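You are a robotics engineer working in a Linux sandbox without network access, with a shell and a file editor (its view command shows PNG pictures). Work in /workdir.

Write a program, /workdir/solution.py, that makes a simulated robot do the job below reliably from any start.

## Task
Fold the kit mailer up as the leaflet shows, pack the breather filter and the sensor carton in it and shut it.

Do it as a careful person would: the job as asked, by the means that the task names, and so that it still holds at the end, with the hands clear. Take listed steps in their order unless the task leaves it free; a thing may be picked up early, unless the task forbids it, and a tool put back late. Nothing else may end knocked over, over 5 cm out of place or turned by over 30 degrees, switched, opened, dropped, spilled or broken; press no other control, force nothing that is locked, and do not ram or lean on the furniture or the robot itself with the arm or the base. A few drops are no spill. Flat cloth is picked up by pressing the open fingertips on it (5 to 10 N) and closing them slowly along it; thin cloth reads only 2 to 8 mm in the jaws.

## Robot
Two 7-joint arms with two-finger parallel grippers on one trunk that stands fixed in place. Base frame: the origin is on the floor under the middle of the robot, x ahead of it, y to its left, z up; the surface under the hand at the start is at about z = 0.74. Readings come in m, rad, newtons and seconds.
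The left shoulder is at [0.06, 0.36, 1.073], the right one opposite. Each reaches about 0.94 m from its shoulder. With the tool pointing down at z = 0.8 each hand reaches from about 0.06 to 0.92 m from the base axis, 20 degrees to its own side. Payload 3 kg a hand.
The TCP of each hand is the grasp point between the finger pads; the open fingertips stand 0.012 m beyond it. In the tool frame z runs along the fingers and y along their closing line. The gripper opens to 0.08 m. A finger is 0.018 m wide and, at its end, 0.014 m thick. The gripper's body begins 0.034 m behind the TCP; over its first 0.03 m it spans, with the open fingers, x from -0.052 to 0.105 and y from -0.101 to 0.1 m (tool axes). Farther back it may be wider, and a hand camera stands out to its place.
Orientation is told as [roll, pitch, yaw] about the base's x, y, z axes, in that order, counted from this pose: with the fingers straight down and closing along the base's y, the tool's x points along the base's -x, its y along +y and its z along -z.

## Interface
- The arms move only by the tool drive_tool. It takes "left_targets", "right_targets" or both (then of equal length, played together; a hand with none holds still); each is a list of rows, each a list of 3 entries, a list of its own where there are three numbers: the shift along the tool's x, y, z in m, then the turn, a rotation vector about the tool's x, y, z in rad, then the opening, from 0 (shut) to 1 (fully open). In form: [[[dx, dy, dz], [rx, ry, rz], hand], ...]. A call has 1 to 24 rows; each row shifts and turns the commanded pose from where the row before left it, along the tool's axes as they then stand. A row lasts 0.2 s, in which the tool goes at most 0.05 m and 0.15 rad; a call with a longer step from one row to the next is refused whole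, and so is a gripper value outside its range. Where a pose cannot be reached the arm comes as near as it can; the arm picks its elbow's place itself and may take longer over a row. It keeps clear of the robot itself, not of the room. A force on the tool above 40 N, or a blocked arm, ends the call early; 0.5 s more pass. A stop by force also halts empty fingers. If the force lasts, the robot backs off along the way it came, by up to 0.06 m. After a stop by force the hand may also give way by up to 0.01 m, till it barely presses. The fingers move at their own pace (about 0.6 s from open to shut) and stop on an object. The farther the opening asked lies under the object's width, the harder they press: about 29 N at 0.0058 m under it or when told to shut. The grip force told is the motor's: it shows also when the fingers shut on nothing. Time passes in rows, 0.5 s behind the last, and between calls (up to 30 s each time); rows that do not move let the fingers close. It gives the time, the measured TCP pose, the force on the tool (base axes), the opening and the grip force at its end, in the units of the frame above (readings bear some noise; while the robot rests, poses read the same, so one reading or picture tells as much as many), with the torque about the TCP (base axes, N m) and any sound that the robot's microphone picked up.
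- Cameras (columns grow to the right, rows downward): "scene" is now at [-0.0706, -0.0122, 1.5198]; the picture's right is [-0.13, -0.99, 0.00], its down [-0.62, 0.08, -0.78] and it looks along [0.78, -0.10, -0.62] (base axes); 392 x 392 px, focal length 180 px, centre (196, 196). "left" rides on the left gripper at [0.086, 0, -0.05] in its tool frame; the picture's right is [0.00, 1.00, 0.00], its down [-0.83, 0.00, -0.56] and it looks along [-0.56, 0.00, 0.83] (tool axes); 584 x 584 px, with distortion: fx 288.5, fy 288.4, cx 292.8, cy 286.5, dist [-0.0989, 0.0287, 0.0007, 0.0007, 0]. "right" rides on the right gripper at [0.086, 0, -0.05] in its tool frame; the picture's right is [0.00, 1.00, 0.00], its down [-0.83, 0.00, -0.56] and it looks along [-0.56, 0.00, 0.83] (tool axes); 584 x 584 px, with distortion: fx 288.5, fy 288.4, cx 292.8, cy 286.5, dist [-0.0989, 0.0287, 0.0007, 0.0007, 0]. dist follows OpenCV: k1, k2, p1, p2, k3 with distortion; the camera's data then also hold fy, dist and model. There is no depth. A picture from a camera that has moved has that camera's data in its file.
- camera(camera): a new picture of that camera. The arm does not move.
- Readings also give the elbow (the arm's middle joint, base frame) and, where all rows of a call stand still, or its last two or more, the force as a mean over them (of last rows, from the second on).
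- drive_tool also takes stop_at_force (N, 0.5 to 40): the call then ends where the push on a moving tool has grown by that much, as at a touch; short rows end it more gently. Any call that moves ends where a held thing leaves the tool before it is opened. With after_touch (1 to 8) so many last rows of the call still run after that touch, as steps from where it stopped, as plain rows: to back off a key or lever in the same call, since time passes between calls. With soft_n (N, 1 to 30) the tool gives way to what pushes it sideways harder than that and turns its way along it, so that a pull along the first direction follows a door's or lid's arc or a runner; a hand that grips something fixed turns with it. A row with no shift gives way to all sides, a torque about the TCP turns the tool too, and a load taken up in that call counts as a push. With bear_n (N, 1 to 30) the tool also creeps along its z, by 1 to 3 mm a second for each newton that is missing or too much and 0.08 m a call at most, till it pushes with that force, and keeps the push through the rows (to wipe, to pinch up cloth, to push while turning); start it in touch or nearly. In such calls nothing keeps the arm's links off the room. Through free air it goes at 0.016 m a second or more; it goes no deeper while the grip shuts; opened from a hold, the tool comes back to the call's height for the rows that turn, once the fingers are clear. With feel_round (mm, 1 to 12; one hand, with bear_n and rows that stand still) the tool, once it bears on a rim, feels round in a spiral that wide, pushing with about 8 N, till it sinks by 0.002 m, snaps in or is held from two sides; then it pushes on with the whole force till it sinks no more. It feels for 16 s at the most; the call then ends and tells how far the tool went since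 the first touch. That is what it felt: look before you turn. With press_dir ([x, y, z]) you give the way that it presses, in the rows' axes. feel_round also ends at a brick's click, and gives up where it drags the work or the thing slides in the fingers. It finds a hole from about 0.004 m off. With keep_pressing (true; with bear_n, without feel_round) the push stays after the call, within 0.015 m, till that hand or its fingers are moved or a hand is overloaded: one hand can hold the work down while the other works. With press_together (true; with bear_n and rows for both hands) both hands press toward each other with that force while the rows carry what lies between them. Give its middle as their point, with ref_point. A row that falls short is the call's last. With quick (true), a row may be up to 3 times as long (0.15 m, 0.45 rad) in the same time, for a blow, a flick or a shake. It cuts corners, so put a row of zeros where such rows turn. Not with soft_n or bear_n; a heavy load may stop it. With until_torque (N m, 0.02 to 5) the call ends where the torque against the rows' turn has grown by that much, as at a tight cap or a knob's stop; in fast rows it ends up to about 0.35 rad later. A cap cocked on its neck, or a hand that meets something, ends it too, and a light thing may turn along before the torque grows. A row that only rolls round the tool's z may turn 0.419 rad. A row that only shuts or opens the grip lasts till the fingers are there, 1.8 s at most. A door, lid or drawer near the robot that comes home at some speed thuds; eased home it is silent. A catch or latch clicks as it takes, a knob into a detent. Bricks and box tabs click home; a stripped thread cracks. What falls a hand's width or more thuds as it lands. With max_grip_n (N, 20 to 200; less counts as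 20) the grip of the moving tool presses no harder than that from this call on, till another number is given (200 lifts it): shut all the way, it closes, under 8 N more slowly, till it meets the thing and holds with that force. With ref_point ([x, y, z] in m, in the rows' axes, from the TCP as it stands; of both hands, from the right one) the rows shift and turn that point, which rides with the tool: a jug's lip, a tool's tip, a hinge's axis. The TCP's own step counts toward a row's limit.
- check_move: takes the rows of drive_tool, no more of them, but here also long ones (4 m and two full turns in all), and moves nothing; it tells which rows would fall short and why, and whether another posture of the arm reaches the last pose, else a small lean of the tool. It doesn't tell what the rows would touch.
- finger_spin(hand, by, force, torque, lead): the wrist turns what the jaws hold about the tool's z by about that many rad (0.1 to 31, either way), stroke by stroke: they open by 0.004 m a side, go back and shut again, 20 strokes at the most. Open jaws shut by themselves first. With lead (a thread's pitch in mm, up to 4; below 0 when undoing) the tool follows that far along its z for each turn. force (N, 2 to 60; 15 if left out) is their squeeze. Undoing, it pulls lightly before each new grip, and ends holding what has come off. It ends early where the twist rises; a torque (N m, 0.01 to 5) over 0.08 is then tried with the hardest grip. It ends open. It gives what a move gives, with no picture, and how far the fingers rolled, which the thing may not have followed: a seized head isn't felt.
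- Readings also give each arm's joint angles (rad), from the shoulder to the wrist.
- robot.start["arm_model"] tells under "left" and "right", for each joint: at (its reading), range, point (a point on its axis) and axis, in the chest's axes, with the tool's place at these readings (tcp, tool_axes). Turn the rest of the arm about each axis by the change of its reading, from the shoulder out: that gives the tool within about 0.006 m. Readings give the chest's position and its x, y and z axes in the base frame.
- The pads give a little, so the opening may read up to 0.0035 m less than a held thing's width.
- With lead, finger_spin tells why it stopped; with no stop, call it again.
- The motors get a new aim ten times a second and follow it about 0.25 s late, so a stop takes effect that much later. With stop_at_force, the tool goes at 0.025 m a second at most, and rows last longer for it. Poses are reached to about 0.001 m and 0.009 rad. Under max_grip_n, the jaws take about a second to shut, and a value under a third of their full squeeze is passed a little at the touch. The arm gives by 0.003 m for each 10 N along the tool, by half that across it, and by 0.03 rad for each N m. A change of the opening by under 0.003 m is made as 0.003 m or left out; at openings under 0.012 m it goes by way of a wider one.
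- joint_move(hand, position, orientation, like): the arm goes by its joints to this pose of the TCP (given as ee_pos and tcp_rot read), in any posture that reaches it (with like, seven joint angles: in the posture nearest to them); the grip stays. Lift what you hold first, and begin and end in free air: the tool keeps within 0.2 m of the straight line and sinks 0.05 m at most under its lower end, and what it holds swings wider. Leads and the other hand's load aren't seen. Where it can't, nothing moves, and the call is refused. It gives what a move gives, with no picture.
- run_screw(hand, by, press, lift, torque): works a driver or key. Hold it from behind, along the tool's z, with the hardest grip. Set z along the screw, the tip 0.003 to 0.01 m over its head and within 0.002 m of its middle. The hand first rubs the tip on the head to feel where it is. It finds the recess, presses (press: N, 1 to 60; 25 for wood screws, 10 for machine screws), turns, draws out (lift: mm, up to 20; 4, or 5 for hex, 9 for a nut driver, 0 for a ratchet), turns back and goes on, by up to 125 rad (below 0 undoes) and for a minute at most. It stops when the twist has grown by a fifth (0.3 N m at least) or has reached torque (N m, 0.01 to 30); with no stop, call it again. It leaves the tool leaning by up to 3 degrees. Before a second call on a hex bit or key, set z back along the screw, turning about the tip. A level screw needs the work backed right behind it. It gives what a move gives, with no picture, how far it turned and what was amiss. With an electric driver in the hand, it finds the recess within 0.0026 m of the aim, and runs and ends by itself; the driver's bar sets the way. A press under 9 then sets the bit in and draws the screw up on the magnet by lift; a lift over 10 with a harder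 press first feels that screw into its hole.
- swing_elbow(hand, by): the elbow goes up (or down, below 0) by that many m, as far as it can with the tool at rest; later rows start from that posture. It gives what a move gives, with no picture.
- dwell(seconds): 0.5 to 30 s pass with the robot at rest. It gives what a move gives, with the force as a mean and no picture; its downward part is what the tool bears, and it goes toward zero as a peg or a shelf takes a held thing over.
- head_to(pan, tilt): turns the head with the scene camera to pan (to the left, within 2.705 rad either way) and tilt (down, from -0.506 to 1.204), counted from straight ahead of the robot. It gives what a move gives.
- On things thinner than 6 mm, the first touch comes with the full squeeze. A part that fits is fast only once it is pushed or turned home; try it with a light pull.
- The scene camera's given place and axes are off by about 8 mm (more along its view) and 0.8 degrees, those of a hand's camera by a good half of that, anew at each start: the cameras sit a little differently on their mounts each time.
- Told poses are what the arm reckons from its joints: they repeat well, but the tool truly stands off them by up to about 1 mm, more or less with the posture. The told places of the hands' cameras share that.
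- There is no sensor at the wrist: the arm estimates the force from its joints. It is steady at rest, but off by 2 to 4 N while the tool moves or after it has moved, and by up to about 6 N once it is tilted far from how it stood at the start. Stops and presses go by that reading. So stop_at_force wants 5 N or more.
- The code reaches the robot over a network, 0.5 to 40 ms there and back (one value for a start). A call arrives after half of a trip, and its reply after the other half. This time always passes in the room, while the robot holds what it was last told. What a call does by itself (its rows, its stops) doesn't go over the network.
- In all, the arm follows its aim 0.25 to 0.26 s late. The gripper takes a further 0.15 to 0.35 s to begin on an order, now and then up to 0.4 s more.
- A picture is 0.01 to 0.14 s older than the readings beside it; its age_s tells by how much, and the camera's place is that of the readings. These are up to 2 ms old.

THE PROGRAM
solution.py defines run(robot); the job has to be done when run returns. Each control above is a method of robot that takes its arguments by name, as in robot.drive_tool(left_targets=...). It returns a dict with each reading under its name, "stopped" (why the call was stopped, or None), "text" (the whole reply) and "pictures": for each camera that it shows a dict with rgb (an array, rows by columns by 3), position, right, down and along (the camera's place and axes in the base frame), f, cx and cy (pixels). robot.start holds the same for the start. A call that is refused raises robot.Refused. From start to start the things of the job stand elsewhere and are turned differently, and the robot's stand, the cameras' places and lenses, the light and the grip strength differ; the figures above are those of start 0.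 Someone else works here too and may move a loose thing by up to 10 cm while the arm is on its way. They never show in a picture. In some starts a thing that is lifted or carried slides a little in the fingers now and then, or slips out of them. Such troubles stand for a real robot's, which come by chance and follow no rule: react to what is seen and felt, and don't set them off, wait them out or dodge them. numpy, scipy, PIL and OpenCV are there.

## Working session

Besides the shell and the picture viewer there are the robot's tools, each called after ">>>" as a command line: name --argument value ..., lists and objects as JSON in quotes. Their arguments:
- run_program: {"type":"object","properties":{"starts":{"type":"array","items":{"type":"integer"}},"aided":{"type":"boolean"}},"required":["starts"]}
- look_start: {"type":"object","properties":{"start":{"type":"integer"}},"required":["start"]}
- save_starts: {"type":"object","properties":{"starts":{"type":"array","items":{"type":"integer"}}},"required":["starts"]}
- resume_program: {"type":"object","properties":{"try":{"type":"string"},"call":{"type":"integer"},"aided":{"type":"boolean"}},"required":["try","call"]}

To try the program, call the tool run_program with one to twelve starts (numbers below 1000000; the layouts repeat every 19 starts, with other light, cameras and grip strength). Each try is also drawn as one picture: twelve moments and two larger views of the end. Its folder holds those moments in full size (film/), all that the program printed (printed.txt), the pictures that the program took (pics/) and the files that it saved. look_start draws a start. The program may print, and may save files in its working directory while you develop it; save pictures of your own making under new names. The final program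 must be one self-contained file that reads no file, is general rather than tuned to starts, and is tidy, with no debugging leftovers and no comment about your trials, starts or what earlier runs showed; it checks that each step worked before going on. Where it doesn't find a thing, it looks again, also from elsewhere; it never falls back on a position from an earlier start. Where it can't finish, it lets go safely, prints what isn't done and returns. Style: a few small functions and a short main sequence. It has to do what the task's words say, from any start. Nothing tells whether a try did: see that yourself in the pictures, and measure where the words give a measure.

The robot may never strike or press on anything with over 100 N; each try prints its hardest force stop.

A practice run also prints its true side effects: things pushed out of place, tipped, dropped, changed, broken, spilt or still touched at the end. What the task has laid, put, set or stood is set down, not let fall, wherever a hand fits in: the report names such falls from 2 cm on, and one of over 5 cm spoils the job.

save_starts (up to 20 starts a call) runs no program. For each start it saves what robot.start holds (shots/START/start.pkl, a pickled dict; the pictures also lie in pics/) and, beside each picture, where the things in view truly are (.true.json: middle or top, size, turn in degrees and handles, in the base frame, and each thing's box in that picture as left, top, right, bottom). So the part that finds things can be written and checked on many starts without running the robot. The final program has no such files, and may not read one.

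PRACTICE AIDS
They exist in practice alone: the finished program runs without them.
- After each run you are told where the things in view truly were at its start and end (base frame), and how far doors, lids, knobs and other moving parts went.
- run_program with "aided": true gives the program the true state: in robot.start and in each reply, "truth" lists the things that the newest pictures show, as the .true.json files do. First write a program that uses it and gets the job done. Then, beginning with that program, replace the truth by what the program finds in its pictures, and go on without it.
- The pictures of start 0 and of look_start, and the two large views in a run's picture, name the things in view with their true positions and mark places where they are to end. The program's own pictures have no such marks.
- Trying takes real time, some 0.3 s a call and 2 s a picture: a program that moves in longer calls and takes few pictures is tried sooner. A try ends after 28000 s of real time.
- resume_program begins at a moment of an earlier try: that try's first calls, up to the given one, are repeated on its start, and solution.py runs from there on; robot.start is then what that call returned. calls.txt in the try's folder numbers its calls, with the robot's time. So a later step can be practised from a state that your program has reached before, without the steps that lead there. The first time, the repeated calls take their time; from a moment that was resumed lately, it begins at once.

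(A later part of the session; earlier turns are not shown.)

```bash
cd /workdir && cat src/e_folding.py
```

```text
# ---------------------------------------------------------------- the front and back walls

def hold_down(arms, hand, s):
    """Bring the open fingertips down on the flat side wall at that side till they bear on it firmly."""
    def at(height):
        return pose((0, 192 * s, CARD + 9 * sin(15) + height), rot('x', -15 * s) @ rot('z', -90 * s) @ DOWN, 80)

    arms.move(hand, [at(145), at(85), at(18)])
    arms.move(hand, at(3), 5)
    free = arms.force(hand)
    arms.move(hand, at(-1.5), 0.5)
    for _ in range(3):
        arms.nudge(hand, np.clip((arms.force(hand) - free - 24 * UP) * 0.34, -5, 5), 3)


def far_edge(crease, way, radius, axes):
    """Poses for the side of the shut fingertips at a panel's far edge: `gap` off it, and `depth` below it."""
    def at(angle, gap, depth):
        point = arc(crease, way, radius(angle), angle) + gap * V(*way, 0) - (depth + CARD / 2) * UP
        return pose(point, axes, 0, (*(-np.round(way @ axes[:2, :2]) * (9, FINGER)), TIP))

    return at


def prise_up(arms, hand, edge, rest, top, force):
    """Press the fingertip on a panel's far edge, just over the table if it lies flat, and swing it up by that."""
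    if rest < 6:
        arms.move(hand, [edge(0, 7, -height) for height in (80, 15, 3.5)])
        before = arms.height(hand)
        arms.move(hand, edge(0, 7, 1.2), 0.4)
        rest, depth = 0, before - arms.height(hand) - 4.2
    else:
        arms.move(hand, edge(rest, 12, -60))
        depth = 3
    arms.move(hand, edge(rest, 7, depth), 15)
    free, push = arms.force(hand)[0], 7
    for _ in range(3):
        arms.move(hand, edge(rest, -push, depth), 1.2)
        push = min(15, push + max(0, force - abs(arms.force(hand)[0] - free)))
    arms.move(hand, edge(rest + 4 * (rest == 0), -push, 1.5), 1.5)
    angles = np.linspace(rest + 6, max(rest + 6, top), 19)
    arms.move(hand, [edge(angle, -np.interp(angle, (25, 56), (push, 8)), 1.5) for angle in angles])


def against(point, normal, axes):
    """The shut fingertips against the face of card whose middle plane has this point and this normal."""
    return pose(point + normal * (CARD / 2 + np.abs(normal @ axes[:, :2]) @ (9, FINGER)), axes, 0)


def raise_front(job):
    """Stand the front wall up, bending it far over so that it stays up."""
    def on_face(angle):
        radius, lean, aside = blend(angle, (56, 100), (60, 48), (5, 22), (0, 40))
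        point = arc(crease, (-1, 0), radius, angle) - CARD / 2 * V(sin(angle), 0, cos(angle))
        return pose(point + (4, aside * s, 0), rot('x', -lean * s) @ upright, 0, (0, s * FINGER, TIP))

    arms, mailer = job.arms, job.mailer
    job.look('front')
    s = 1 if sin(mailer['turn']) > 0 else -1
    hand = 'right' if sin(mailer['turn']) > s * cos(mailer['turn']) else 'left'
    crease, upright = (-CREASE_X, -90 * s), rot('z', -90 * s) @ DOWN
    arms.home(*HANDS)
    hold_down(arms, OTHER[hand], -s)
    arms.move(hand, pose((-150, 60 * s, 200), upright, 0))
    prise_up(arms, hand, far_edge(crease, (-1, 0), lambda angle: LID_X - CREASE_X, on_face(0)[1]), mailer['front'], 56, 13)
    arms.move(hand, [on_face(a) for a in (*range(65, 151, 5), 153, 156)], 5)
    arms.wait(8)
    arms.move(hand, [on_face(a) for a in range(150, 90, -10)], 8)
    arms.nudge(hand, (-30, 0, 5), 8)
    arms.nudge(hand, (-20, 80 * s, 90), 30)
    arms.nudge(OTHER[hand], 120 * UP, 30)
    arms.home(*HANDS)
    job.expect({'front': 65}, front=85)


def pull_back_up(arms, mailer):
    """Prise the lid up a little, take its flap between the jaws and swing the back wall up by it."""
    def scooping(angle, gap=0):
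        lean, opening = blend(angle, (12, 34), (18, 25), (60, 24))
        point = arc((LID_X - 3, -20), (1, 0), END_X - LID_X, angle) + (gap, 0, 0)
        return pose(point, rot('y', lean) @ ACROSS['left'], opening, (0, opening / 2, TIP - 16))

    def pinching(back):
        lid, flap = blend(back, (5, 20, 110), (25, 25, 22), (35, 25, -22))
        point = folded('flap', (END_X - 8, -20, CARD / 2), {'back': back, 'lid': lid, 'flap': flap}) - (3, 0, 0)
        return pose(point, rot('y', 90 - back - lid - flap) @ ACROSS['left'], at=(0, 0, 0))

    rest = mailer['back'] + mailer['lid']
    if rest < 8:
        edge = far_edge((LID_X, -50), (1, 0), lambda angle: END_X - LID_X, rot('y', -4) @ ACROSS['left'])
        prise_up(arms, 'left', edge, 0, 38, 9)
        arms.move('left', [edge(28, -4, 1.5), edge(20, -2, 1.5), edge(18, 14, -20)], 15)
        rest = 10
    arms.move('left', [shifted(scooping(rest, 12), 50 * UP), scooping(rest, 12)], 15)
    arms.move('left', [scooping(a, -2) for a in np.linspace(rest, 34, 14)], 5)
    arms.pinch('left')
    arms.move('left', [pinching(a) for a in (*range(10, 111, 5), *range(100, 59, -10))], 20)
    arms.grip('left', 30)
    arms.nudge('left', 60 * UP, 30)


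def raise_back(job):
    """Stand the back wall up with the lid on it, bending it far over so that it stays up."""
    def on_face(angle, reach):
        axes = rot('y', np.interp(angle, (45, 100), (12, 30))) @ DOWN
        return against(arc((CREASE_X, -20), (1, 0), reach, angle), V(sin(angle), 0, -cos(angle)), axes)

    arms, mailer = job.arms, job.mailer
    arms.home(*HANDS)
    hold_down(arms, 'right', -1)
    arms.move('left', pose((250, 40, 280), ACROSS['left'], 0))
    if mailer['back'] < 40:
        pull_back_up(arms, mailer)
    arms.move('left', [on_face(65, 300), on_face(47, 275), on_face(43, 222)])
    arms.move('left', [on_face(a, 215) for a in range(50, 121, 5)], 22)
    arms.move('left', [on_face(120, 180), on_face(121, 150), on_face(122, 120), on_face(124, 90), on_face(126, 64)], 20)
    arms.move('left', [on_face(a, 49) for a in range(130, 151, 5)], 5)
    arms.move('left', on_face(166, 49), 1)
    arms.wait(2)
    arms.move('left', [on_face(a, 52) for a in (145, 135, 125)], 10)
    arms.move('left', [on_face(122, 120), *(on_face(a, 235) for a in range(120, 74, -10)), on_face(72, 300)], 30)
    arms.home('left')
    arms.nudge('right', 110 * UP)
    arms.home('right')
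    mailer.update({f'{hand} {end} ear': -10 for hand in HANDS for end in ('front', 'back')})
    job.expect({'back': 75}, back=90, lid=16, front=80, flap=0)


# ---------------------------------------------------------------- holding the mailer

def take_hold(job, hand, way, grip):
    """Pinch upright card and bear down on it; then the other hand lets go."""
    arms = job.arms
    arms.move(hand, way)
    arms.move(hand, (*grip[:2], 20), 3)
    arms.pinch(hand)
    arms.nudge(hand, -7 * UP, 1.5)
    if job.holder:
        let_go(job)
    job.holder = hand


def aside(arms, hand):
    """The hand's pose moved up and out to its own side, not too near its shoulder."""
    point, axes, opening = arms.pose(hand)
    x, y, z = to_base(arms.place, point)
    return from_base(arms.place, (max(x + 20, 430), y + 130 * SIDE[hand], z + 40)), axes, opening


def let_go(job):
    arms, hand = job.arms, job.holder
    arms.nudge(hand, 7 * UP, 2)
    arms.grip(hand, 34)
    job.holder = None
    arms.nudge(hand, 60 * UP)
    arms.attempt(hand, aside(arms, hand))


def pinch_front(job, hand, s):
    """Hold the mailer by that half of its front wall."""
    if job.holder != hand:
        axes = rot('x', -15 * s) @ rot('z', -90 * s) @ DOWN
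        way = [pose(point, axes, 60) for point in ((-76, 230 * s, 150), (-76, 60 * s, 100), (-76, 60 * s, 43))]
        take_hold(job, hand, way, pose((-CREASE_X, 60 * s, 43), axes))
        job.mailer['front'] = 90


def slide_to(job, goal):
    """Slide the held mailer to that place."""
    arms, hand, start = job.arms, job.holder, job.mailer.place()
    arms.nudge(hand, 9 * UP, 2)
    point, axes, _ = arms.pose(hand)
    arms.move(hand, [(from_base(start, to_base(place, point)), rot('z', place[2] - start[2]) @ axes, None)
                     for place in np.linspace(start, goal, 7)], 14, 3.5)
    job.mailer.update(zip(PLACE, goal))
    arms.place = goal
    arms.nudge(hand, -9 * UP, 1.5)


def lay_square(job):
    """Bring the blank square to the robot, and so near that the lid's far edge is in reach."""
    x = np.clip(430, job.edge + 76, job.edge + 105)
    goal = V(x, np.interp(x, (350, 446), (20, 90)), 0)
    hand = 'right' if job.mailer['turn'] > 0 else 'left'
    pinch_front(job, hand, SIDE[hand] if abs(job.mailer['turn']) < 150 else -SIDE[hand])
    slide_to(job, goal)
    put_down(job)
    if (np.abs(job.mailer.place() - goal) > (12, 25, 6)).any():
        raise Failed('the blank did not get to its place')


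def hold_front(job, hand):
    """Hold the mailer by its front wall, and bring it to where both hands work well."""
    if job.holder != hand:
        pinch_front(job, hand, SIDE[hand])
        goal = V(min(520, job.edge + 255), 15, 0)
        if (np.abs(job.mailer.place() - goal) > (20, 20, 5)).any():
            slide_to(job, goal)
        job.look('back', 'lid')


def hold_flap(job, hand):
    """Hold the mailer by the flap of its upright lid."""
    s = SIDE[hand]
    axes = rot('x', -18 * s) @ ACROSS[hand]
    if job.holder != hand:
        point = folded('flap', (FLAP_X + 22, 60 * s, CARD / 2), job.mailer)
        way = [pose(point + by, axes, 70) for by in ((-30, 170 * s, 70), (0, 25 * s, 70), (0, 0, 0))]
        job.mailer.update(lid=90 - job.mailer['back'], flap=0)
        take_hold(job, hand, way, pose(folded('flap', (FLAP_X + 22, 60 * s, CARD / 2), job.mailer), axes))


# ---------------------------------------------------------------- ears and wings

SWING_ANGLES = (-10, 25, 45, 65, 90, 130, 160)
EAR_RADIUS, EAR_HEIGHT = (48, 48, 46, 44, 44, 44, 44), (22, 26, 26, 26, 29, 34, 34)
SWINGS = {  # at those angles: the crease's x and y; the fingertips' radius and height; the hand's turn and leans
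    'front ear': ([-CREASE_X] * 7, [EAR_Y] * 7, EAR_RADIUS, EAR_HEIGHT, [90] * 7, [15] * 7, [0] * 7),
    'back ear': ([CREASE_X] * 7, [EAR_Y] * 7, EAR_RADIUS, EAR_HEIGHT,
                 (0, 0, 45, 90, 90, 90, 90), (30, 30, 30, 20, 15, 8, 8), (0, 0, 12, 22, 22, 15, 15)),
    'wing': ([68.5] * 7, [WING_Y] * 7, (40, 40, 40, 40, 38, 33, 30), [150] * 7,
             (0, 0, 30, 70, 90, 90, 90), (20, 20, 20, 20, 15, 10, 10), (0, 0, 5, 15, 20, 15, 15)),
}


def pushing(hand, part, angle):
    """The shut fingertips on the outer face of an upright ear or wing that stands at this angle."""
    s = SIDE[hand]
    x, y, radius, height, turn, outward, backward = blend(angle, SWING_ANGLES, *SWINGS[part])
    along, normal = V(-np.sign(x) * sin(angle), s * cos(angle), 0), V(np.sign(x) * cos(angle), s * sin(angle), 0)
    axes = rot('x', -s * outward) @ rot('y', -backward) @ rot('z', s * turn) @ ACROSS[hand]
    return against(V(x, s * y, height) + radius * along, normal, axes)


def stand_by(arms, hand, axes):
    arms.move(hand, pose((-30, 270 * SIDE[hand], 140), axes, 0))


def fold_ears(job, hand):
    """Swing this side's ears in, bending them far over so that they stay square."""
    arms = job.arms
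    hold_front(job, OTHER[hand])
    for part in ('front ear', 'back ear'):
        if job.mailer[f'{hand} {part}'] < 70:
            start = shifted(pushing(hand, part, -30), (25 if part == 'back ear' else -8, 0, 0))
            stand_by(arms, hand, start[1])
            arms.move(hand, [shifted(start, (0, 50 * SIDE[hand], 75)), start])
            arms.move(hand, [pushing(hand, part, a) for a in np.arange(-30, 167, 7)], 9)
            arms.wait(1)
            arms.move(hand, [pushing(hand, part, a) for a in np.linspace(166, 70, 6)], 15)
            arms.nudge(hand, 50 * UP)
    stand_by(arms, hand, DOWN)
    ears = [f'{hand} front ear', f'{hand} back ear']
    job.expect(dict.fromkeys(ears, 70), back=80, lid=job.mailer['lid'], **dict.fromkeys(ears, 90))


def fold_wing(job, hand):
    """Swing a wing of the lid in, bending it far over so that it stays square."""
    arms, s, wing = job.arms, SIDE[hand], f'{hand} wing'
    hold_flap(job, OTHER[hand])
    start = pushing(hand, 'wing', -25)
    arms.move(hand, [shifted(start, (-40, 130 * s, 30)), shifted(start, (0, 60 * s, 20)), start])
    arms.move(hand, [pushing(hand, 'wing', a) for a in np.arange(-17, 159, 7)], 9)
    arms.wait(15)
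    arms.move(hand, [pushing(hand, 'wing', a) for a in np.linspace(158, 70, 9)], 12)
    arms.nudge(hand, (-20, 120 * s, 40), 40)
    job.mailer[wing] = 89


# ---------------------------------------------------------------- the side walls

def true_up_back(job, hand):
    """Pinch a folded back ear, pull the back wall upright by it, and lean the hand to bend the lid back."""
    def at(angle, lean, opening=0, lift=0):
        point = arc((CREASE_X, EAR_Y * SIDE[hand]), (1, 0), 32, angle) + 45 * V(-sin(angle), 0, cos(angle))
        return pose(point + lift * UP, rot('y', lean) @ DOWN, opening)

    arms, now = job.arms, job.mailer['back']
    way = [at(now, -8, 44, lift) for lift in (75, 45, 0)]
    arms.move(hand, [shifted(way[0], (-30, 40 * SIDE[hand], 0))] + way[1:], 25)
    arms.pinch(hand)
    arms.move(hand, at(90, -4), 3, 3)
    if job.mailer['lid'] > 3:
        arms.attempt(hand, [at(90, lean, 0, -3) for lean in range(0, 23, 2)])
    arms.move(hand, [at(90, 8, 0, -3), at(90, -6, 0, -7)], 3, 3)
    arms.wait(1)
    arms.move(hand, at(90, -6, 0, -2), 3)
    arms.grip(hand, 30)
    arms.nudge(hand, (-20, 0, 70))
    stand_by(arms, hand, DOWN)
    job.expect({}, back=88, lid=1)


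def roll_side(arms, hand, x):
    """Catch a side wall's edge while the other hand lifts the mailer, swing it up and roll it over the ears."""
    def radius(angle):
        return 132.8 - np.interp(angle, (0, 22, 47, 75, 100), (0, 1.2, 3, 5, 6.5))

    def catching(angle, gap):
        lean, depth = blend(angle, (8, 24, 80), (0, 18, 18), (10, 12, 15))
        return raised_to(2.5, far_edge(crease, (0, s), radius, rot('x', -lean * s) @ DOWN)(angle, gap, depth))

    def on_inner(outer, top, inner, lean, opening):
        angles = {f'{hand} outer': outer, f'{hand} top': top, f'{hand} inner': inner}
        point = folded(f'{hand} inner', (x, 222.2 * s, 0), angles)
        return pose(point, rot('x', -lean * s) @ DOWN, opening, (0, -s * (opening / 2 + FINGER), TIP))

    def inner_pad(y, height, opening):
        return pose((x, s * y, height), DOWN, opening, (0, -s * opening / 2, TIP))

    s = SIDE[hand]
    crease = (x, s * WALL_Y)
    holding = arms.pose(OTHER[hand])
    arms.move(hand, [shifted(catching(0, 12), 60 * UP), shifted(catching(0, 12), 12 * UP)])
    arms.move_both({hand: catching(0, 12), OTHER[hand]: shifted(holding, 23 * UP)}, 3)
    arms.move(hand, catching(0, -4), 2)
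    arms.move_both({hand: catching(7, -5), OTHER[hand]: holding}, 3)
    arms.move(hand, [catching(a, -6) for a in range(12, 81, 4)], 10)
    arms.move(hand, [on_inner(78, 17, 15, 10, 0), on_inner(86, 19, 17, 0, 0)], 8)
    arms.move(hand, on_inner(86, 19, 17, 0, 56), 5)
    arms.move(hand, [on_inner(91, a, a, 0, 56) for a in (24, 30, 35, 40, 44.5)], 8)
    arms.move(hand, [inner_pad(68, 55, 56), inner_pad(66, 30, 56)], 6)
    arms.move(hand, [inner_pad(111 - opening, 26, opening) for opening in (48, 40, 32, 24, 16)], 1.5)


def seat_tabs(arms, hand, x, clicks):
    """Squeeze the rolled wall flat, rock the hand to work its tabs down till they click, and press on its top."""
    def at(height, opening, lean=0, twist=0):
        axes = rot('x', lean * s) @ rot('y', twist) @ DOWN
        return pose((x, 104.7 * s, height + 9), axes, opening, (0, 0, TIP - 9))

    s = SIDE[hand]
    for twist in (0, 0, 3, -3, 3, -3, 0, 4, -4):
        arms.move(hand, [at(25, 0, -3), at(29, 0, -3)], 0.6)
        if abs(arms.width(hand) - 3 * CARD) < 2:
            arms.move(hand, [at(25, 0, 0, twist), at(23, 0, 8)], 1, 1.5)
            arms.grip(hand, 16)
        if arms.clicks >= clicks:
            arms.move(hand, [at(25, 26), at(10, 26)], 1)
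            arms.move(hand, at(24, 40), 3)
            arms.nudge(hand, 70 * UP)
            return
    raise Failed(f'the {hand} tabs do not click')


def lock_side(job, hand, clicks):
    """Raise, roll and lock a side wall; so many tabs have then clicked in all."""
    arms, mailer = job.arms, job.mailer
    hold_front(job, OTHER[hand])
    stand_by(arms, hand, DOWN)
    for _ in range(3):
        if mailer['back'] < 83 or mailer['back'] + mailer['lid'] > 94:
            true_up_back(job, hand)
    roll_side(arms, hand, -35)
    seat_tabs(arms, hand, -35, clicks)
    stand_by(arms, hand, DOWN)
    mailer.update({'back': 90, f'{hand} outer': 90, f'{hand} top': 90, f'{hand} inner': 90})
    job.look('lid')


def put_down(job):
    """Let go of the mailer and look at it with both hands."""
    if job.holder:
        let_go(job)
    job.arms.home(*HANDS)
    job.look('lid')


# ---------------------------------------------------------------- the lid

def crease_flap(job):
    """Pinch the flap and bend it forward by turning the hand."""
    def at(lid, flap, press):
        angles = {'back': 90, 'lid': lid, 'flap': flap}
        point = folded('flap', (FLAP_X + 22, 60, CARD / 2), angles) - press * V(-sin(lid), 0, cos(lid))
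        return pose(point, rot('y', -lid - flap) @ rot('x', -18) @ ACROSS['left'])

    arms = job.arms
    hold_flap(job, 'left')
    arms.move('left', [at(lid, 0, 8) for lid in (0, -5, -10, -15)], 10, 4.5)
    arms.move('left', [at(-15, flap, 8) for flap in range(10, 81, 10)], 10, 5)
    arms.move('left', [at(*stop) for stop in ((-15, 65, 8), (-15, 42, 8), (-10, 42, 8), (-4, 42, 8), (-4, 42, 0))], 10, 5)
    arms.grip('left', 30)
    job.holder = None
    arms.nudge('left', -50 * arms.pose('left')[1][:, 2], 25)
    arms.move('left', pose((-40, 230, 280), ACROSS['left']))
    job.expect({'flap': 25, 'left wing': 84, 'right wing': 84}, lid=-6, flap=42, **{'left wing': 89, 'right wing': 89})


def straddling(lid, flap, on_flap, on_lid, gap=0):
    """One fingertip on the flap and one on the lid, each that far from the crease between them."""
    angles = {'back': 90, 'lid': lid, 'flap': flap}
    front, rear = folded('flap', (FLAP_X + on_flap, 0, 0), angles), folded('lid', (FLAP_X - on_lid, 0, -gap), angles)
    lean = bearing(rear[0] - front[0], front[2] - rear[2])
    return pose((front + rear) / 2, rot('y', lean) @ ACROSS['left'], np.linalg.norm(rear - front))


def shut_lid(job):
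    """Fold the flap under, swing the lid down with it, let the flap in behind the front wall and press home."""
    def on_flap_tip(flap):
        point = folded('flap', (END_X, 0, 0), {'back': 90, 'lid': lid, 'flap': flap})
        return pose(point, rot('y', -lid) @ ACROSS['left'], 54, (0, -37, TIP))

    def on_lid(angle, lean, opening, lift=0):
        point = folded('lid', (FLAP_X - 58, 0, 0), {'back': 90, 'lid': angle}) + lift * UP
        return pose(point, rot('y', lean) @ ACROSS['left'], opening, (0, opening / 2, TIP))

    arms, mailer = job.arms, job.mailer
    lid, flap = mailer['back'] + mailer['lid'] - 90, mailer['flap']
    arms.move('left', [shifted(on_flap_tip(flap), height * UP) for height in (50, 10)])
    arms.move('left', [on_flap_tip(a) for a in np.linspace(flap, 90, 6)], 4)
    folding = ((100, 46, 12, 3), (110, 45, 22, 1.5), (120, 43, 33), (128, 42, 42))
    arms.move('left', [straddling(lid, *stop) for stop in folding], 4, 4.5)
    arms.move('left', [straddling(a, 128, 42, 42) for a in np.linspace(lid, 68, 17)[1:]], 8, 3.5)
    letting_in = ((69, 120, 36, 45), (71, 112, 29, 49), (73, 104, 21, 54), (74, 92, 12, 58))
    arms.move('left', [straddling(*stop) for stop in letting_in] + [on_lid(74, 10, 72), on_lid(74, 18, 72)], 4, 3.5)
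    arms.move('left', [on_lid(78, 14, 60), on_lid(84, 8, 52), on_lid(90, 0, 48)], 3, 3.5)
    arms.move('left', on_lid(90, 0, 48, -6), 1)
    arms.move('left', on_lid(90, 0, 48, 15), 3)
    arms.nudge('left', 100 * UP)
    mailer['flap'] = 90
    job.expect({'lid': 86}, lid=90)
```

>>> run_program --starts '[7,8,17,18,10,6]' --aided true

```text
start 7: the program ran to its end; ended at 133 s after 70 calls; force stops 0; side effects: none; picture: runs/101_start7/film.png
truly, at the start (base frame, m): kit mailer middle [0.393, 0.014, 0.741], turned -118.0 degrees; breather filter middle [0.605, 0.224, 0.76], turned -116.0 degrees; kit mailer inside top [0.396, 0.012, 0.743], turned -118.0 degrees; sensor carton middle [0.591, -0.316, 0.754], turned -40.0 degrees; kit mailer tuck flap middle [0.645, -0.123, 0.741], turned to -0.0 degrees (shut 90.0, open 0.0); kit mailer right lid wing middle [0.508, -0.185, 0.741], turned to 0.0 degrees (shut 90.0, open 0.0); kit mailer left inner wall middle [0.492, 0.198, 0.741], turned to 0.0 degrees (shut 90.0, open 0.0); kit mailer left wall top middle [0.476, 0.168, 0.741], turned to 0.0 degrees (shut 90.0, open 0.0); kit mailer lid middle [0.564, -0.079, 0.741], turned to -0.0 degrees (shut 90.0, open 0.0); kit mailer left outer wall middle [0.459, 0.137, 0.741], turned to 0.0 degrees (shut 90.0, open 0.0); kit mailer left back ear middle [0.542, 0.087, 0.741], turned to 0.0 degrees (shut 90.0, open 0.0); kit mailer left front ear middle [0.372, 0.179, 0.741], turned to -0.0 degrees (shut 90.0, open 0.0); kit mailer right back ear middle [0.413, -0.151, 0.741], turned to 0.0 degrees (shut 90.0, open 0.0); kit mailer back wall middle [0.479, -0.033, 0.741], turned to -0.0 degrees (shut 90.0, open 0.0); kit mailer left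 lid wing middle [0.622, 0.027, 0.741], turned to 0.0 degrees (shut 90.0, open 0.0); leaflet middle [0.844, 0.006, 0.873], turned -89.0 degrees
truly, at the end (base frame, m): kit mailer middle [0.397, 0.013, 0.742], turned -117.0 degrees; breather filter middle [0.59, 0.431, 0.76], turned -116.0 degrees; kit mailer inside top [0.401, 0.011, 0.743], turned -117.0 degrees; sensor carton middle [0.593, -0.428, 0.754], turned 0.0 degrees; kit mailer left wall top middle [0.477, 0.169, 0.742], turned to 0.0 degrees (shut 90.0, open 0.0); kit mailer left inner wall middle [0.493, 0.199, 0.742], turned to 0.2 degrees (shut 90.0, open 0.0); kit mailer right wall top middle [0.318, -0.143, 0.742], turned to -0.1 degrees (shut 90.0, open 0.0); kit mailer left outer wall middle [0.461, 0.138, 0.742], turned to -0.2 degrees (shut 90.0, open 0.0); kit mailer right inner wall middle [0.302, -0.173, 0.742], turned to -0.1 degrees (shut 90.0, open 0.0); kit mailer right outer wall middle [0.333, -0.112, 0.742], turned to -0.0 degrees (shut 90.0, open 0.0); kit mailer right back ear middle [0.422, -0.151, 0.742], turned to 0.0 degrees (shut 90.0, open 0.0); kit mailer left back ear middle [0.545, 0.089, 0.742], turned to 0.0 degrees (shut 90.0, open 0.0); kit mailer left front ear middle [0.373, 0.177, 0.742], turned to -0.0 degrees (shut 90.0, open 0.0); kit mailer right front ear middle [0.25, -0.063, 0.742], turned to -0.1 degrees (shut 90.0, open 0.0); kit mailer right lid wing middle [0.517, -0.184, 0.742], turned to 0.0 degrees (shut 90.0, open 0.0); kit mailer back wall middle [0.485, -0.032, 0.742], turned to -0.3 degrees (shut 90.0, open 0.0)
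truly, parts that move: kit mailer tuck flap turns from 90 (shut) to 0 (open) degrees: -0 at the start, -0 to 0.1 on the way, 0.1 at the end; kit mailer right lid wing turns from 90 (shut) to 0 (open) degrees: 0 at the start, 0 to 0 on the way, 0 at the end; kit mailer left inner wall turns from 90 (shut) to 0 (open) degrees: 0 at the start, 0 to 0.3 on the way, 0.2 at the end; kit mailer left wall top turns from 90 (shut) to 0 (open) degrees: 0 at the start, -0.2 to 0.1 on the way, 0 at the end; kit mailer lid turns from 90 (shut) to 0 (open) degrees: -0 at the start, -0 to 0.3 on the way, 0.3 at the end; kit mailer left outer wall turns from 90 (shut) to 0 (open) degrees: 0 at the start, -0.3 to 0 on the way, -0.2 at the end; kit mailer left back ear turns from 90 (shut) to 0 (open) degrees: 0 at the start, 0 to 0 on the way, 0 at the end; kit mailer left front ear turns from 90 (shut) to 0 (open) degrees: -0 at the start, -0 to -0 on the way, -0 at the end
raise the front wall: the front crease stands at 1 degrees

start 8: the program ran to its end; ended at 131 s after 70 calls; force stops 0; side effects: none; picture: runs/101_start8/film.png
truly, at the start (base frame, m): kit mailer middle [0.444, -0.102, 0.741], turned -123.0 degrees; breather filter middle [0.569, 0.263, 0.76], turned -19.0 degrees; kit mailer inside top [0.447, -0.104, 0.743], turned -123.0 degrees; sensor carton middle [0.569, -0.448, 0.754], turned -150.0 degrees; kit mailer right lid wing middle [0.543, -0.31, 0.741], turned to 0.0 degrees (shut 90.0, open 0.0); kit mailer left inner wall middle [0.557, 0.074, 0.741], turned to 0.0 degrees (shut 90.0, open 0.0); kit mailer left wall top middle [0.539, 0.045, 0.741], turned to 0.0 degrees (shut 90.0, open 0.0); kit mailer right back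 ear middle [0.452, -0.268, 0.741], turned to 0.0 degrees (shut 90.0, open 0.0); kit mailer left outer wall middle [0.52, 0.016, 0.741], turned to 0.0 degrees (shut 90.0, open 0.0); kit mailer left front ear middle [0.436, 0.064, 0.741], turned to -0.0 degrees (shut 90.0, open 0.0); kit mailer lid middle [0.607, -0.207, 0.741], turned to -0.0 degrees (shut 90.0, open 0.0); kit mailer left back ear middle [0.598, -0.041, 0.741], turned to 0.0 degrees (shut 90.0, open 0.0); kit mailer back wall middle [0.527, -0.155, 0.741], turned to -0.0 degrees (shut 90.0, open 0.0); kit mailer right outer wall middle [0.368, -0.22, 0.741], turned to 0.0 degrees (shut 90.0, open 0.0); kit mailer right wall top middle [0.349, -0.249, 0.741], turned to 0.0 degrees (shut 90.0, open 0.0); kit mailer tuck flap middle [0.685, -0.258, 0.741], turned to -0.0 degrees (shut 90.0, open 0.0)
truly, at the end (base frame, m): kit mailer middle [0.452, -0.106, 0.742], turned -120.0 degrees; breather filter middle [0.586, 0.432, 0.76], turned -19.0 degrees; kit mailer inside top [0.455, -0.108, 0.743], turned -120.0 degrees; sensor carton middle [0.59, -0.432, 0.754], turned -180.0 degrees; kit mailer left front ear middle [0.439, 0.058, 0.754], turned to 0.0 degrees (shut 90.0, open 0.0); kit mailer left wall top middle [0.54, 0.045, 0.742], turned to -0.2 degrees (shut 90.0, open 0.0); kit mailer left inner wall middle [0.558, 0.074, 0.742], turned to 0.2 degrees (shut 90.0, open 0.0); kit mailer left outer wall middle [0.523, 0.015, 0.742], turned to 0.0 degrees (shut 90.0, open 0.0); kit mailer right wall top middle [0.364, -0.257, 0.742], turned to -0.0 degrees (shut 90.0, open 0.0); kit mailer right inner wall middle [0.346, -0.287, 0.742], turned to -0.0 degrees (shut 90.0, open 0.0); kit mailer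 right back ear middle [0.467, -0.271, 0.742], turned to 0.0 degrees (shut 90.0, open 0.0); kit mailer right outer wall middle [0.381, -0.227, 0.742], turned to 0.0 degrees (shut 90.0, open 0.0); kit mailer right front ear middle [0.303, -0.175, 0.754], turned to -0.0 degrees (shut 90.0, open 0.0); kit mailer left back ear middle [0.604, -0.039, 0.742], turned to 0.8 degrees (shut 90.0, open 0.0); kit mailer right lid wing middle [0.56, -0.309, 0.742], turned to 0.0 degrees (shut 90.0, open 0.0); kit mailer front wall middle [0.37, -0.058, 0.754], turned to 24.4 degrees (shut 90.0, open 0.0)
truly, parts that move: kit mailer right lid wing turns from 90 (shut) to 0 (open) degrees: 0 at the start, 0 to 0 on the way, 0 at the end; kit mailer left inner wall turns from 90 (shut) to 0 (open) degrees: 0 at the start, 0 to 0.2 on the way, 0.2 at the end; kit mailer left wall top turns from 90 (shut) to 0 (open) degrees: 0 at the start, -0.2 to 0 on the way, -0.2 at the end; kit mailer right back ear turns from 90 (shut) to 0 (open) degrees: 0 at the start, 0 to 0 on the way, 0 at the end; kit mailer left outer wall turns from 90 (shut) to 0 (open) degrees: 0 at the start, 0 to 0.7 on the way, 0 at the end; kit mailer left front ear turns from 90 (shut) to 0 (open) degrees: -0 at the start, -0 to -0 on the way, 0 at the end; kit mailer lid turns from 90 (shut) to 0 (open) degrees: -0 at the start, -0 to -0 on the way, 0 at the end; kit mailer left back ear turns from 90 (shut) to 0 (open) degrees: 0 at the start, 0 to 0.8 on the way, 0.8 at the end
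raise the front wall: the front crease stands at 26 degrees

start 17: the program ran to its end; ended at 32 s after 18 calls; force stops 0; side effects: none; picture: runs/101_start17/film.png
truly, at the start (base frame, m): kit mailer middle [0.47, -0.099, 0.741], turned 35.0 degrees; breather filter middle [0.738, 0.15, 0.76], turned -76.0 degrees; kit mailer inside top [0.467, -0.095, 0.743], turned 35.0 degrees; sensor carton middle [0.493, -0.381, 0.754], turned 135.0 degrees; kit mailer right inner wall middle [0.641, 0.021, 0.741], turned to 0.0 degrees (shut 90.0, open 0.0); kit mailer right back ear middle [0.525, 0.058, 0.741], turned to 0.0 degrees (shut 90.0, open 0.0); kit mailer right lid wing middle [0.457, 0.131, 0.741], turned to 0.0 degrees (shut 90.0, open 0.0); kit mailer right wall top middle [0.613, 0.001, 0.741], turned to 0.0 degrees (shut 90.0, open 0.0); kit mailer left front ear middle [0.414, -0.255, 0.741], turned to -0.0 degrees (shut 90.0, open 0.0); kit mailer right outer wall middle [0.584, -0.019, 0.741], turned to 0.0 degrees (shut 90.0, open 0.0); kit mailer front wall middle [0.525, -0.179, 0.741], turned to 0.0 degrees (shut 90.0, open 0.0); label roll middle [0.93, 0.31, 0.77], turned -90.0 degrees; kit mailer left outer wall middle [0.355, -0.179, 0.741], turned to 0.0 degrees (shut 90.0, open 0.0); kit mailer left wall top middle [0.326, -0.198, 0.741], turned to 0.0 degrees (shut 90.0, open 0.0); kit mailer right front ear middle [0.635, -0.101, 0.741], turned to -0.0 degrees (shut 90.0, open 0.0); kit mailer left inner wall middle [0.298, -0.218, 0.741], turned to 0.0 degrees (shut 90.0, open 0.0)
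truly, at the end (base frame, m): kit mailer middle [0.47, -0.099, 0.741], turned 35.0 degrees; breather filter middle [0.738, 0.15, 0.76], turned -76.0 degrees; kit mailer inside top [0.467, -0.095, 0.743], turned 35.0 degrees; sensor carton middle [0.4, -0.377, 0.754], turned 136.0 degrees; kit mailer left front ear middle [0.414, -0.255, 0.741], turned to -0.0 degrees (shut 90.0, open 0.0); kit mailer front wall middle [0.525, -0.179, 0.741], turned to 0.0 degrees (shut 90.0, open 0.0); kit mailer left outer wall middle [0.355, -0.179, 0.741], turned to 0.0 degrees (shut 90.0, open 0.0); kit mailer left wall top middle [0.326, -0.198, 0.741], turned to 0.0 degrees (shut 90.0, open 0.0); kit mailer left inner wall middle [0.298, -0.218, 0.741], turned to 0.0 degrees (shut 90.0, open 0.0); kit mailer right front ear middle [0.635, -0.101, 0.741], turned to -0.0 degrees (shut 90.0, open 0.0); kit mailer left back ear middle [0.304, -0.096, 0.741], turned to 0.0 degrees (shut 90.0, open 0.0); kit mailer right lid wing middle [0.457, 0.131, 0.741], turned to 0.0 degrees (shut 90.0, open 0.0); kit mailer back wall middle [0.414, -0.018, 0.741], turned to -0.0 degrees (shut 90.0, open 0.0); kit mailer right outer wall middle [0.584, -0.019, 0.741], turned to 0.0 degrees (shut 90.0, open 0.0); kit mailer right back ear middle [0.525, 0.058, 0.741], turned to 0.0 degrees (shut 90.0, open 0.0); kit mailer lid middle [0.359, 0.061, 0.741], turned to -0.0 degrees (shut 90.0, open 0.0)
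truly, parts that move: kit mailer right inner wall turns from 90 (shut) to 0 (open) degrees: 0 at the start, 0 to 0 on the way, 0 at the end; kit mailer right back ear turns from 90 (shut) to 0 (open) degrees: 0 at the start, 0 to 0 on the way, 0 at the end; kit mailer right lid wing turns from 90 (shut) to 0 (open) degrees: 0 at the start, 0 to 0 on the way, 0 at the end; kit mailer right wall top turns from 90 (shut) to 0 (open) degrees: 0 at the start, 0 to 0 on the way, 0 at the end; kit mailer left front ear turns from 90 (shut) to 0 (open) degrees: -0 at the start, -0 to -0 on the way, -0 at the end; kit mailer right outer wall turns from 90 (shut) to 0 (open) degrees: 0 at the start, 0 to 0 on the way, 0 at the end; kit mailer front wall turns from 90 (shut) to 0 (open) degrees: 0 at the start, 0 to 0 on the way, 0 at the end; kit mailer left outer wall turns from 90 (shut) to 0 (open) degrees: 0 at the start, 0 to 0 on the way, 0 at the end
stand the carton aside: the fingers missed the carton

start 18: the program ran to its end; ended at 136 s after 70 calls; force stops 0; side effects: none; picture: runs/101_start18/film.png
truly, at the start (base frame, m): kit mailer middle [0.498, 0.097, 0.741], turned -54.0 degrees; breather filter middle [0.825, 0.341, 0.76], turned 87.0 degrees; kit mailer inside top [0.501, 0.099, 0.743], turned -54.0 degrees; sensor carton middle [0.704, -0.174, 0.754], turned 171.0 degrees; kit mailer right inner wall middle [0.621, -0.072, 0.741], turned to 0.0 degrees (shut 90.0, open 0.0); kit mailer right wall top middle [0.601, -0.044, 0.741], turned to 0.0 degrees (shut 90.0, open 0.0); kit mailer right outer wall middle [0.58, -0.016, 0.741], turned to 0.0 degrees (shut 90.0, open 0.0); kit mailer right front ear middle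 [0.499, -0.069, 0.741], turned to -0.0 degrees (shut 90.0, open 0.0); kit mailer right back ear middle [0.655, 0.045, 0.741], turned to 0.0 degrees (shut 90.0, open 0.0); kit mailer right lid wing middle [0.727, 0.115, 0.741], turned to 0.0 degrees (shut 90.0, open 0.0); kit mailer front wall middle [0.419, 0.039, 0.741], turned to 0.0 degrees (shut 90.0, open 0.0); kit mailer back wall middle [0.577, 0.155, 0.741], turned to -0.0 degrees (shut 90.0, open 0.0); clipboard middle [0.94, -0.36, 0.749], turned -85.0 degrees
truly, at the end (base frame, m): kit mailer middle [0.509, 0.101, 0.741], turned -57.0 degrees; breather filter middle [0.592, 0.43, 0.76], turned 87.0 degrees; kit mailer inside top [0.512, 0.103, 0.743], turned -57.0 degrees; sensor carton middle [0.589, -0.43, 0.754], turned -180.0 degrees; kit mailer right front ear middle [0.504, -0.064, 0.753], turned to 0.0 degrees (shut 90.0, open 0.0); kit mailer right wall top middle [0.605, -0.046, 0.742], turned to -0.1 degrees (shut 90.0, open 0.0); kit mailer right inner wall middle [0.623, -0.074, 0.742], turned to 0.1 degrees (shut 90.0, open 0.0); kit mailer right outer wall middle [0.586, -0.017, 0.742], turned to 0.0 degrees (shut 90.0, open 0.0); kit mailer left back ear middle [0.516, 0.266, 0.742], turned to 0.0 degrees (shut 90.0, open 0.0); kit mailer left wall top middle [0.413, 0.247, 0.742], turned to -0.0 degrees (shut 90.0, open 0.0); kit mailer left inner wall middle [0.394, 0.276, 0.742], turned to -0.0 degrees (shut 90.0, open 0.0); kit mailer left outer wall middle [0.432, 0.218, 0.742], turned to 0.0 degrees (shut 90.0, open 0.0); kit mailer left front ear middle [0.356, 0.162, 0.753], turned to -0.0 degrees (shut 90.0, open 0.0); kit mailer right back ear middle [0.664, 0.041, 0.742],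 turned to 1.3 degrees (shut 90.0, open 0.0); kit mailer left lid wing middle [0.607, 0.309, 0.742], turned to 0.0 degrees (shut 90.0, open 0.0); kit mailer front wall middle [0.429, 0.048, 0.753], turned to 21.8 degrees (shut 90.0, open 0.0)
truly, parts that move: kit mailer right inner wall turns from 90 (shut) to 0 (open) degrees: 0 at the start, 0 to 0.3 on the way, 0.1 at the end; kit mailer right wall top turns from 90 (shut) to 0 (open) degrees: 0 at the start, -0.2 to 0 on the way, -0.1 at the end; kit mailer right outer wall turns from 90 (shut) to 0 (open) degrees: 0 at the start, 0 to 0.9 on the way, 0 at the end; kit mailer right front ear turns from 90 (shut) to 0 (open) degrees: -0 at the start, -0 to -0 on the way, 0 at the end; kit mailer right back ear turns from 90 (shut) to 0 (open) degrees: 0 at the start, 0 to 1.4 on the way, 1.3 at the end; kit mailer right lid wing turns from 90 (shut) to 0 (open) degrees: 0 at the start, 0 to 1.3 on the way, 1.3 at the end; kit mailer front wall turns from 90 (shut) to 0 (open) degrees: 0 at the start, 0 to 50.9 on the way, 21.8 at the end; kit mailer back wall turns from 90 (shut) to 0 (open) degrees: -0 at the start, -0 to -0 on the way, -0 at the end
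raise the front wall: the front crease stands at 22 degrees

start 10: the program ran to its end; ended at 131 s after 70 calls; force stops 0; side effects: none; picture: runs/101_start10/film.png
truly, at the start (base frame, m): kit mailer middle [0.532, 0.044, 0.741], turned 91.0 degrees; breather filter middle [0.748, 0.299, 0.76], turned -73.0 degrees; kit mailer inside top [0.528, 0.044, 0.743], turned 91.0 degrees; sensor carton middle [0.458, -0.287, 0.754], turned 132.0 degrees; kit mailer right inner wall middle [0.53, 0.253, 0.741], turned to 0.0 degrees (shut 90.0, open 0.0); kit mailer right wall top middle [0.531, 0.219, 0.741], turned to 0.0 degrees (shut 90.0, open 0.0); kit mailer right outer wall middle [0.531, 0.184, 0.741], turned to 0.0 degrees (shut 90.0, open 0.0); kit mailer right front ear middle [0.628, 0.179, 0.741], turned to -0.0 degrees (shut 90.0, open 0.0); kit mailer left inner wall middle [0.534, -0.165, 0.741], turned to 0.0 degrees (shut 90.0, open 0.0); kit mailer right back ear middle [0.434, 0.178, 0.741], turned to 0.0 degrees (shut 90.0, open 0.0); kit mailer left wall top middle [0.534, -0.131, 0.741], turned to 0.0 degrees (shut 90.0, open 0.0); kit mailer left outer wall middle [0.534, -0.096, 0.741], turned to 0.0 degrees (shut 90.0, open 0.0); kit mailer left front ear middle [0.63, -0.09, 0.741], turned to -0.0 degrees (shut 90.0, open 0.0); kit mailer left back ear middle [0.437, -0.092, 0.741], turned to 0.0 degrees (shut 90.0, open 0.0); kit mailer right lid wing middle [0.335, 0.162, 0.741], turned to 0.0 degrees (shut 90.0, open 0.0); kit mailer front wall middle [0.63, 0.045, 0.741], turned to 0.0 degrees (shut 90.0, open 0.0)
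truly, at the end (base frame, m): kit mailer middle [0.525, 0.044, 0.742], turned 92.0 degrees; breather filter middle [0.588, 0.43, 0.76], turned -73.0 degrees; kit mailer inside top [0.521, 0.044, 0.743], turned 92.0 degrees; sensor carton middle [0.591, -0.43, 0.754], turned -180.0 degrees; kit mailer left front ear middle [0.625, -0.088, 0.752], turned to -0.0 degrees (shut 90.0, open 0.0); kit mailer right wall top middle [0.52, 0.218, 0.742], turned to 0.0 degrees (shut 90.0, open 0.0); kit mailer right inner wall middle [0.518, 0.253, 0.742], turned to 0.0 degrees (shut 90.0, open 0.0); kit mailer right outer wall middle [0.521, 0.184, 0.742], turned to 0.0 degrees (shut 90.0, open 0.0); kit mailer right back ear middle [0.424, 0.175, 0.742], turned to 0.0 degrees (shut 90.0, open 0.0); kit mailer left wall top middle [0.531, -0.131, 0.742], turned to -0.2 degrees (shut 90.0, open 0.0); kit mailer right front ear middle [0.616, 0.182, 0.752], turned to -0.0 degrees (shut 90.0, open 0.0); kit mailer left outer wall middle [0.53, -0.096, 0.742], turned to 0.0 degrees (shut 90.0, open 0.0); kit mailer left inner wall middle [0.532, -0.165, 0.742], turned to 0.2 degrees (shut 90.0, open 0.0); kit mailer front wall middle [0.621, 0.047, 0.752], turned to 19.7 degrees (shut 90.0, open 0.0); leaflet middle [0.901, -0.017, 0.873], turned -95.0 degrees; kit mailer right lid wing middle [0.325, 0.158, 0.742], turned to 0.0 degrees (shut 90.0, open 0.0)
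truly, parts that move: kit mailer right inner wall turns from 90 (shut) to 0 (open) degrees: 0 at the start, 0 to 0 on the way, 0 at the end; kit mailer right wall top turns from 90 (shut) to 0 (open) degrees: 0 at the start, 0 to 0 on the way, 0 at the end; kit mailer right outer wall turns from 90 (shut) to 0 (open) degrees: 0 at the start, 0 to 0 on the way, 0 at the end; kit mailer right front ear turns from 90 (shut) to 0 (open) degrees: -0 at the start, -0 to -0 on the way, -0 at the end; kit mailer left inner wall turns from 90 (shut) to 0 (open) degrees: 0 at the start, 0 to 0.3 on the way, 0.2 at the end; kit mailer right back ear turns from 90 (shut) to 0 (open) degrees: 0 at the start, 0 to 0 on the way, 0 at the end; kit mailer left wall top turns from 90 (shut) to 0 (open) degrees: 0 at the start, -0.2 to 0 on the way, -0.2 at the end; kit mailer left outer wall turns from 90 (shut) to 0 (open) degrees: 0 at the start, 0 to 0 on the way, 0 at the end
raise the front wall: the front crease stands at 19 degrees

start 6: the program ran to its end; ended at 141 s after 70 calls; force stops 0; side effects: none; picture: runs/101_start6/film.png
truly, at the start (base frame, m): kit mailer middle [0.438, 0.148, 0.741], turned -116.0 degrees; breather filter middle [0.688, 0.268, 0.76], turned 164.0 degrees; kit mailer inside top [0.441, 0.146, 0.743], turned -116.0 degrees; sensor carton middle [0.671, -0.141, 0.754], turned 105.0 degrees; kit mailer right back ear middle [0.464, -0.016, 0.741], turned to 0.0 degrees (shut 90.0, open 0.0); kit mailer right lid wing middle [0.56, -0.047, 0.741], turned to 0.0 degrees (shut 90.0, open 0.0); kit mailer right wall top middle [0.36, -0.009, 0.741], turned to 0.0 degrees (shut 90.0, open 0.0); kit mailer right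 outer wall middle [0.375, 0.022, 0.741], turned to 0.0 degrees (shut 90.0, open 0.0); kit mailer right inner wall middle [0.345, -0.04, 0.741], turned to 0.0 degrees (shut 90.0, open 0.0); kit mailer back wall middle [0.526, 0.104, 0.741], turned to -0.0 degrees (shut 90.0, open 0.0); kit mailer lid middle [0.612, 0.061, 0.741], turned to -0.0 degrees (shut 90.0, open 0.0); kit mailer tuck flap middle [0.695, 0.02, 0.741], turned to -0.0 degrees (shut 90.0, open 0.0); kit mailer right front ear middle [0.291, 0.07, 0.741], turned to -0.0 degrees (shut 90.0, open 0.0); kit mailer front wall middle [0.35, 0.191, 0.741], turned to 0.0 degrees (shut 90.0, open 0.0); kit mailer left lid wing middle [0.667, 0.169, 0.741], turned to 0.0 degrees (shut 90.0, open 0.0); kit mailer left back ear middle [0.584, 0.226, 0.741], turned to 0.0 degrees (shut 90.0, open 0.0)
truly, at the end (base frame, m): kit mailer middle [0.446, 0.146, 0.742], turned -114.0 degrees; breather filter middle [0.588, 0.431, 0.76], turned 164.0 degrees; kit mailer inside top [0.45, 0.144, 0.743], turned -114.0 degrees; sensor carton middle [0.588, -0.431, 0.754], turned 0.0 degrees; kit mailer left wall top middle [0.518, 0.306, 0.742], turned to -0.2 degrees (shut 90.0, open 0.0); kit mailer left inner wall middle [0.532, 0.337, 0.742], turned to 0.2 degrees (shut 90.0, open 0.0); kit mailer right wall top middle [0.375, -0.014, 0.742], turned to 0.0 degrees (shut 90.0, open 0.0); kit mailer right inner wall middle [0.361, -0.045, 0.742], turned to 0.0 degrees (shut 90.0, open 0.0); kit mailer left outer wall middle [0.504, 0.274, 0.742], turned to 0.0 degrees (shut 90.0, open 0.0); kit mailer right outer wall middle [0.389, 0.018, 0.742], turned to 0.0 degrees (shut 90.0, open 0.0); kit mailer right back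 ear middle [0.48, -0.017, 0.742], turned to 0.0 degrees (shut 90.0, open 0.0); kit mailer left front ear middle [0.414, 0.308, 0.749], turned to 0.0 degrees (shut 90.0, open 0.0); kit mailer left back ear middle [0.59, 0.23, 0.742], turned to 0.5 degrees (shut 90.0, open 0.0); kit mailer right front ear middle [0.304, 0.062, 0.749], turned to -0.0 degrees (shut 90.0, open 0.0); kit mailer right lid wing middle [0.576, -0.044, 0.742], turned to 0.0 degrees (shut 90.0, open 0.0); kit mailer left lid wing middle [0.675, 0.176, 0.742], turned to 0.8 degrees (shut 90.0, open 0.0)
truly, parts that move: kit mailer right back ear turns from 90 (shut) to 0 (open) degrees: 0 at the start, 0 to 0 on the way, 0 at the end; kit mailer right lid wing turns from 90 (shut) to 0 (open) degrees: 0 at the start, 0 to 0 on the way, 0 at the end; kit mailer right wall top turns from 90 (shut) to 0 (open) degrees: 0 at the start, 0 to 0 on the way, 0 at the end; kit mailer right outer wall turns from 90 (shut) to 0 (open) degrees: 0 at the start, 0 to 0 on the way, 0 at the end; kit mailer right inner wall turns from 90 (shut) to 0 (open) degrees: 0 at the start, 0 to 0 on the way, 0 at the end; kit mailer back wall turns from 90 (shut) to 0 (open) degrees: -0 at the start, -0 to -0 on the way, -0 at the end; kit mailer lid turns from 90 (shut) to 0 (open) degrees: -0 at the start, -0 to -0 on the way, 0 at the end; kit mailer tuck flap turns from 90 (shut) to 0 (open) degrees: -0 at the start, -0 to -0 on the way, -0 at the end
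raise the front wall: the front crease stands at 15 degrees
```

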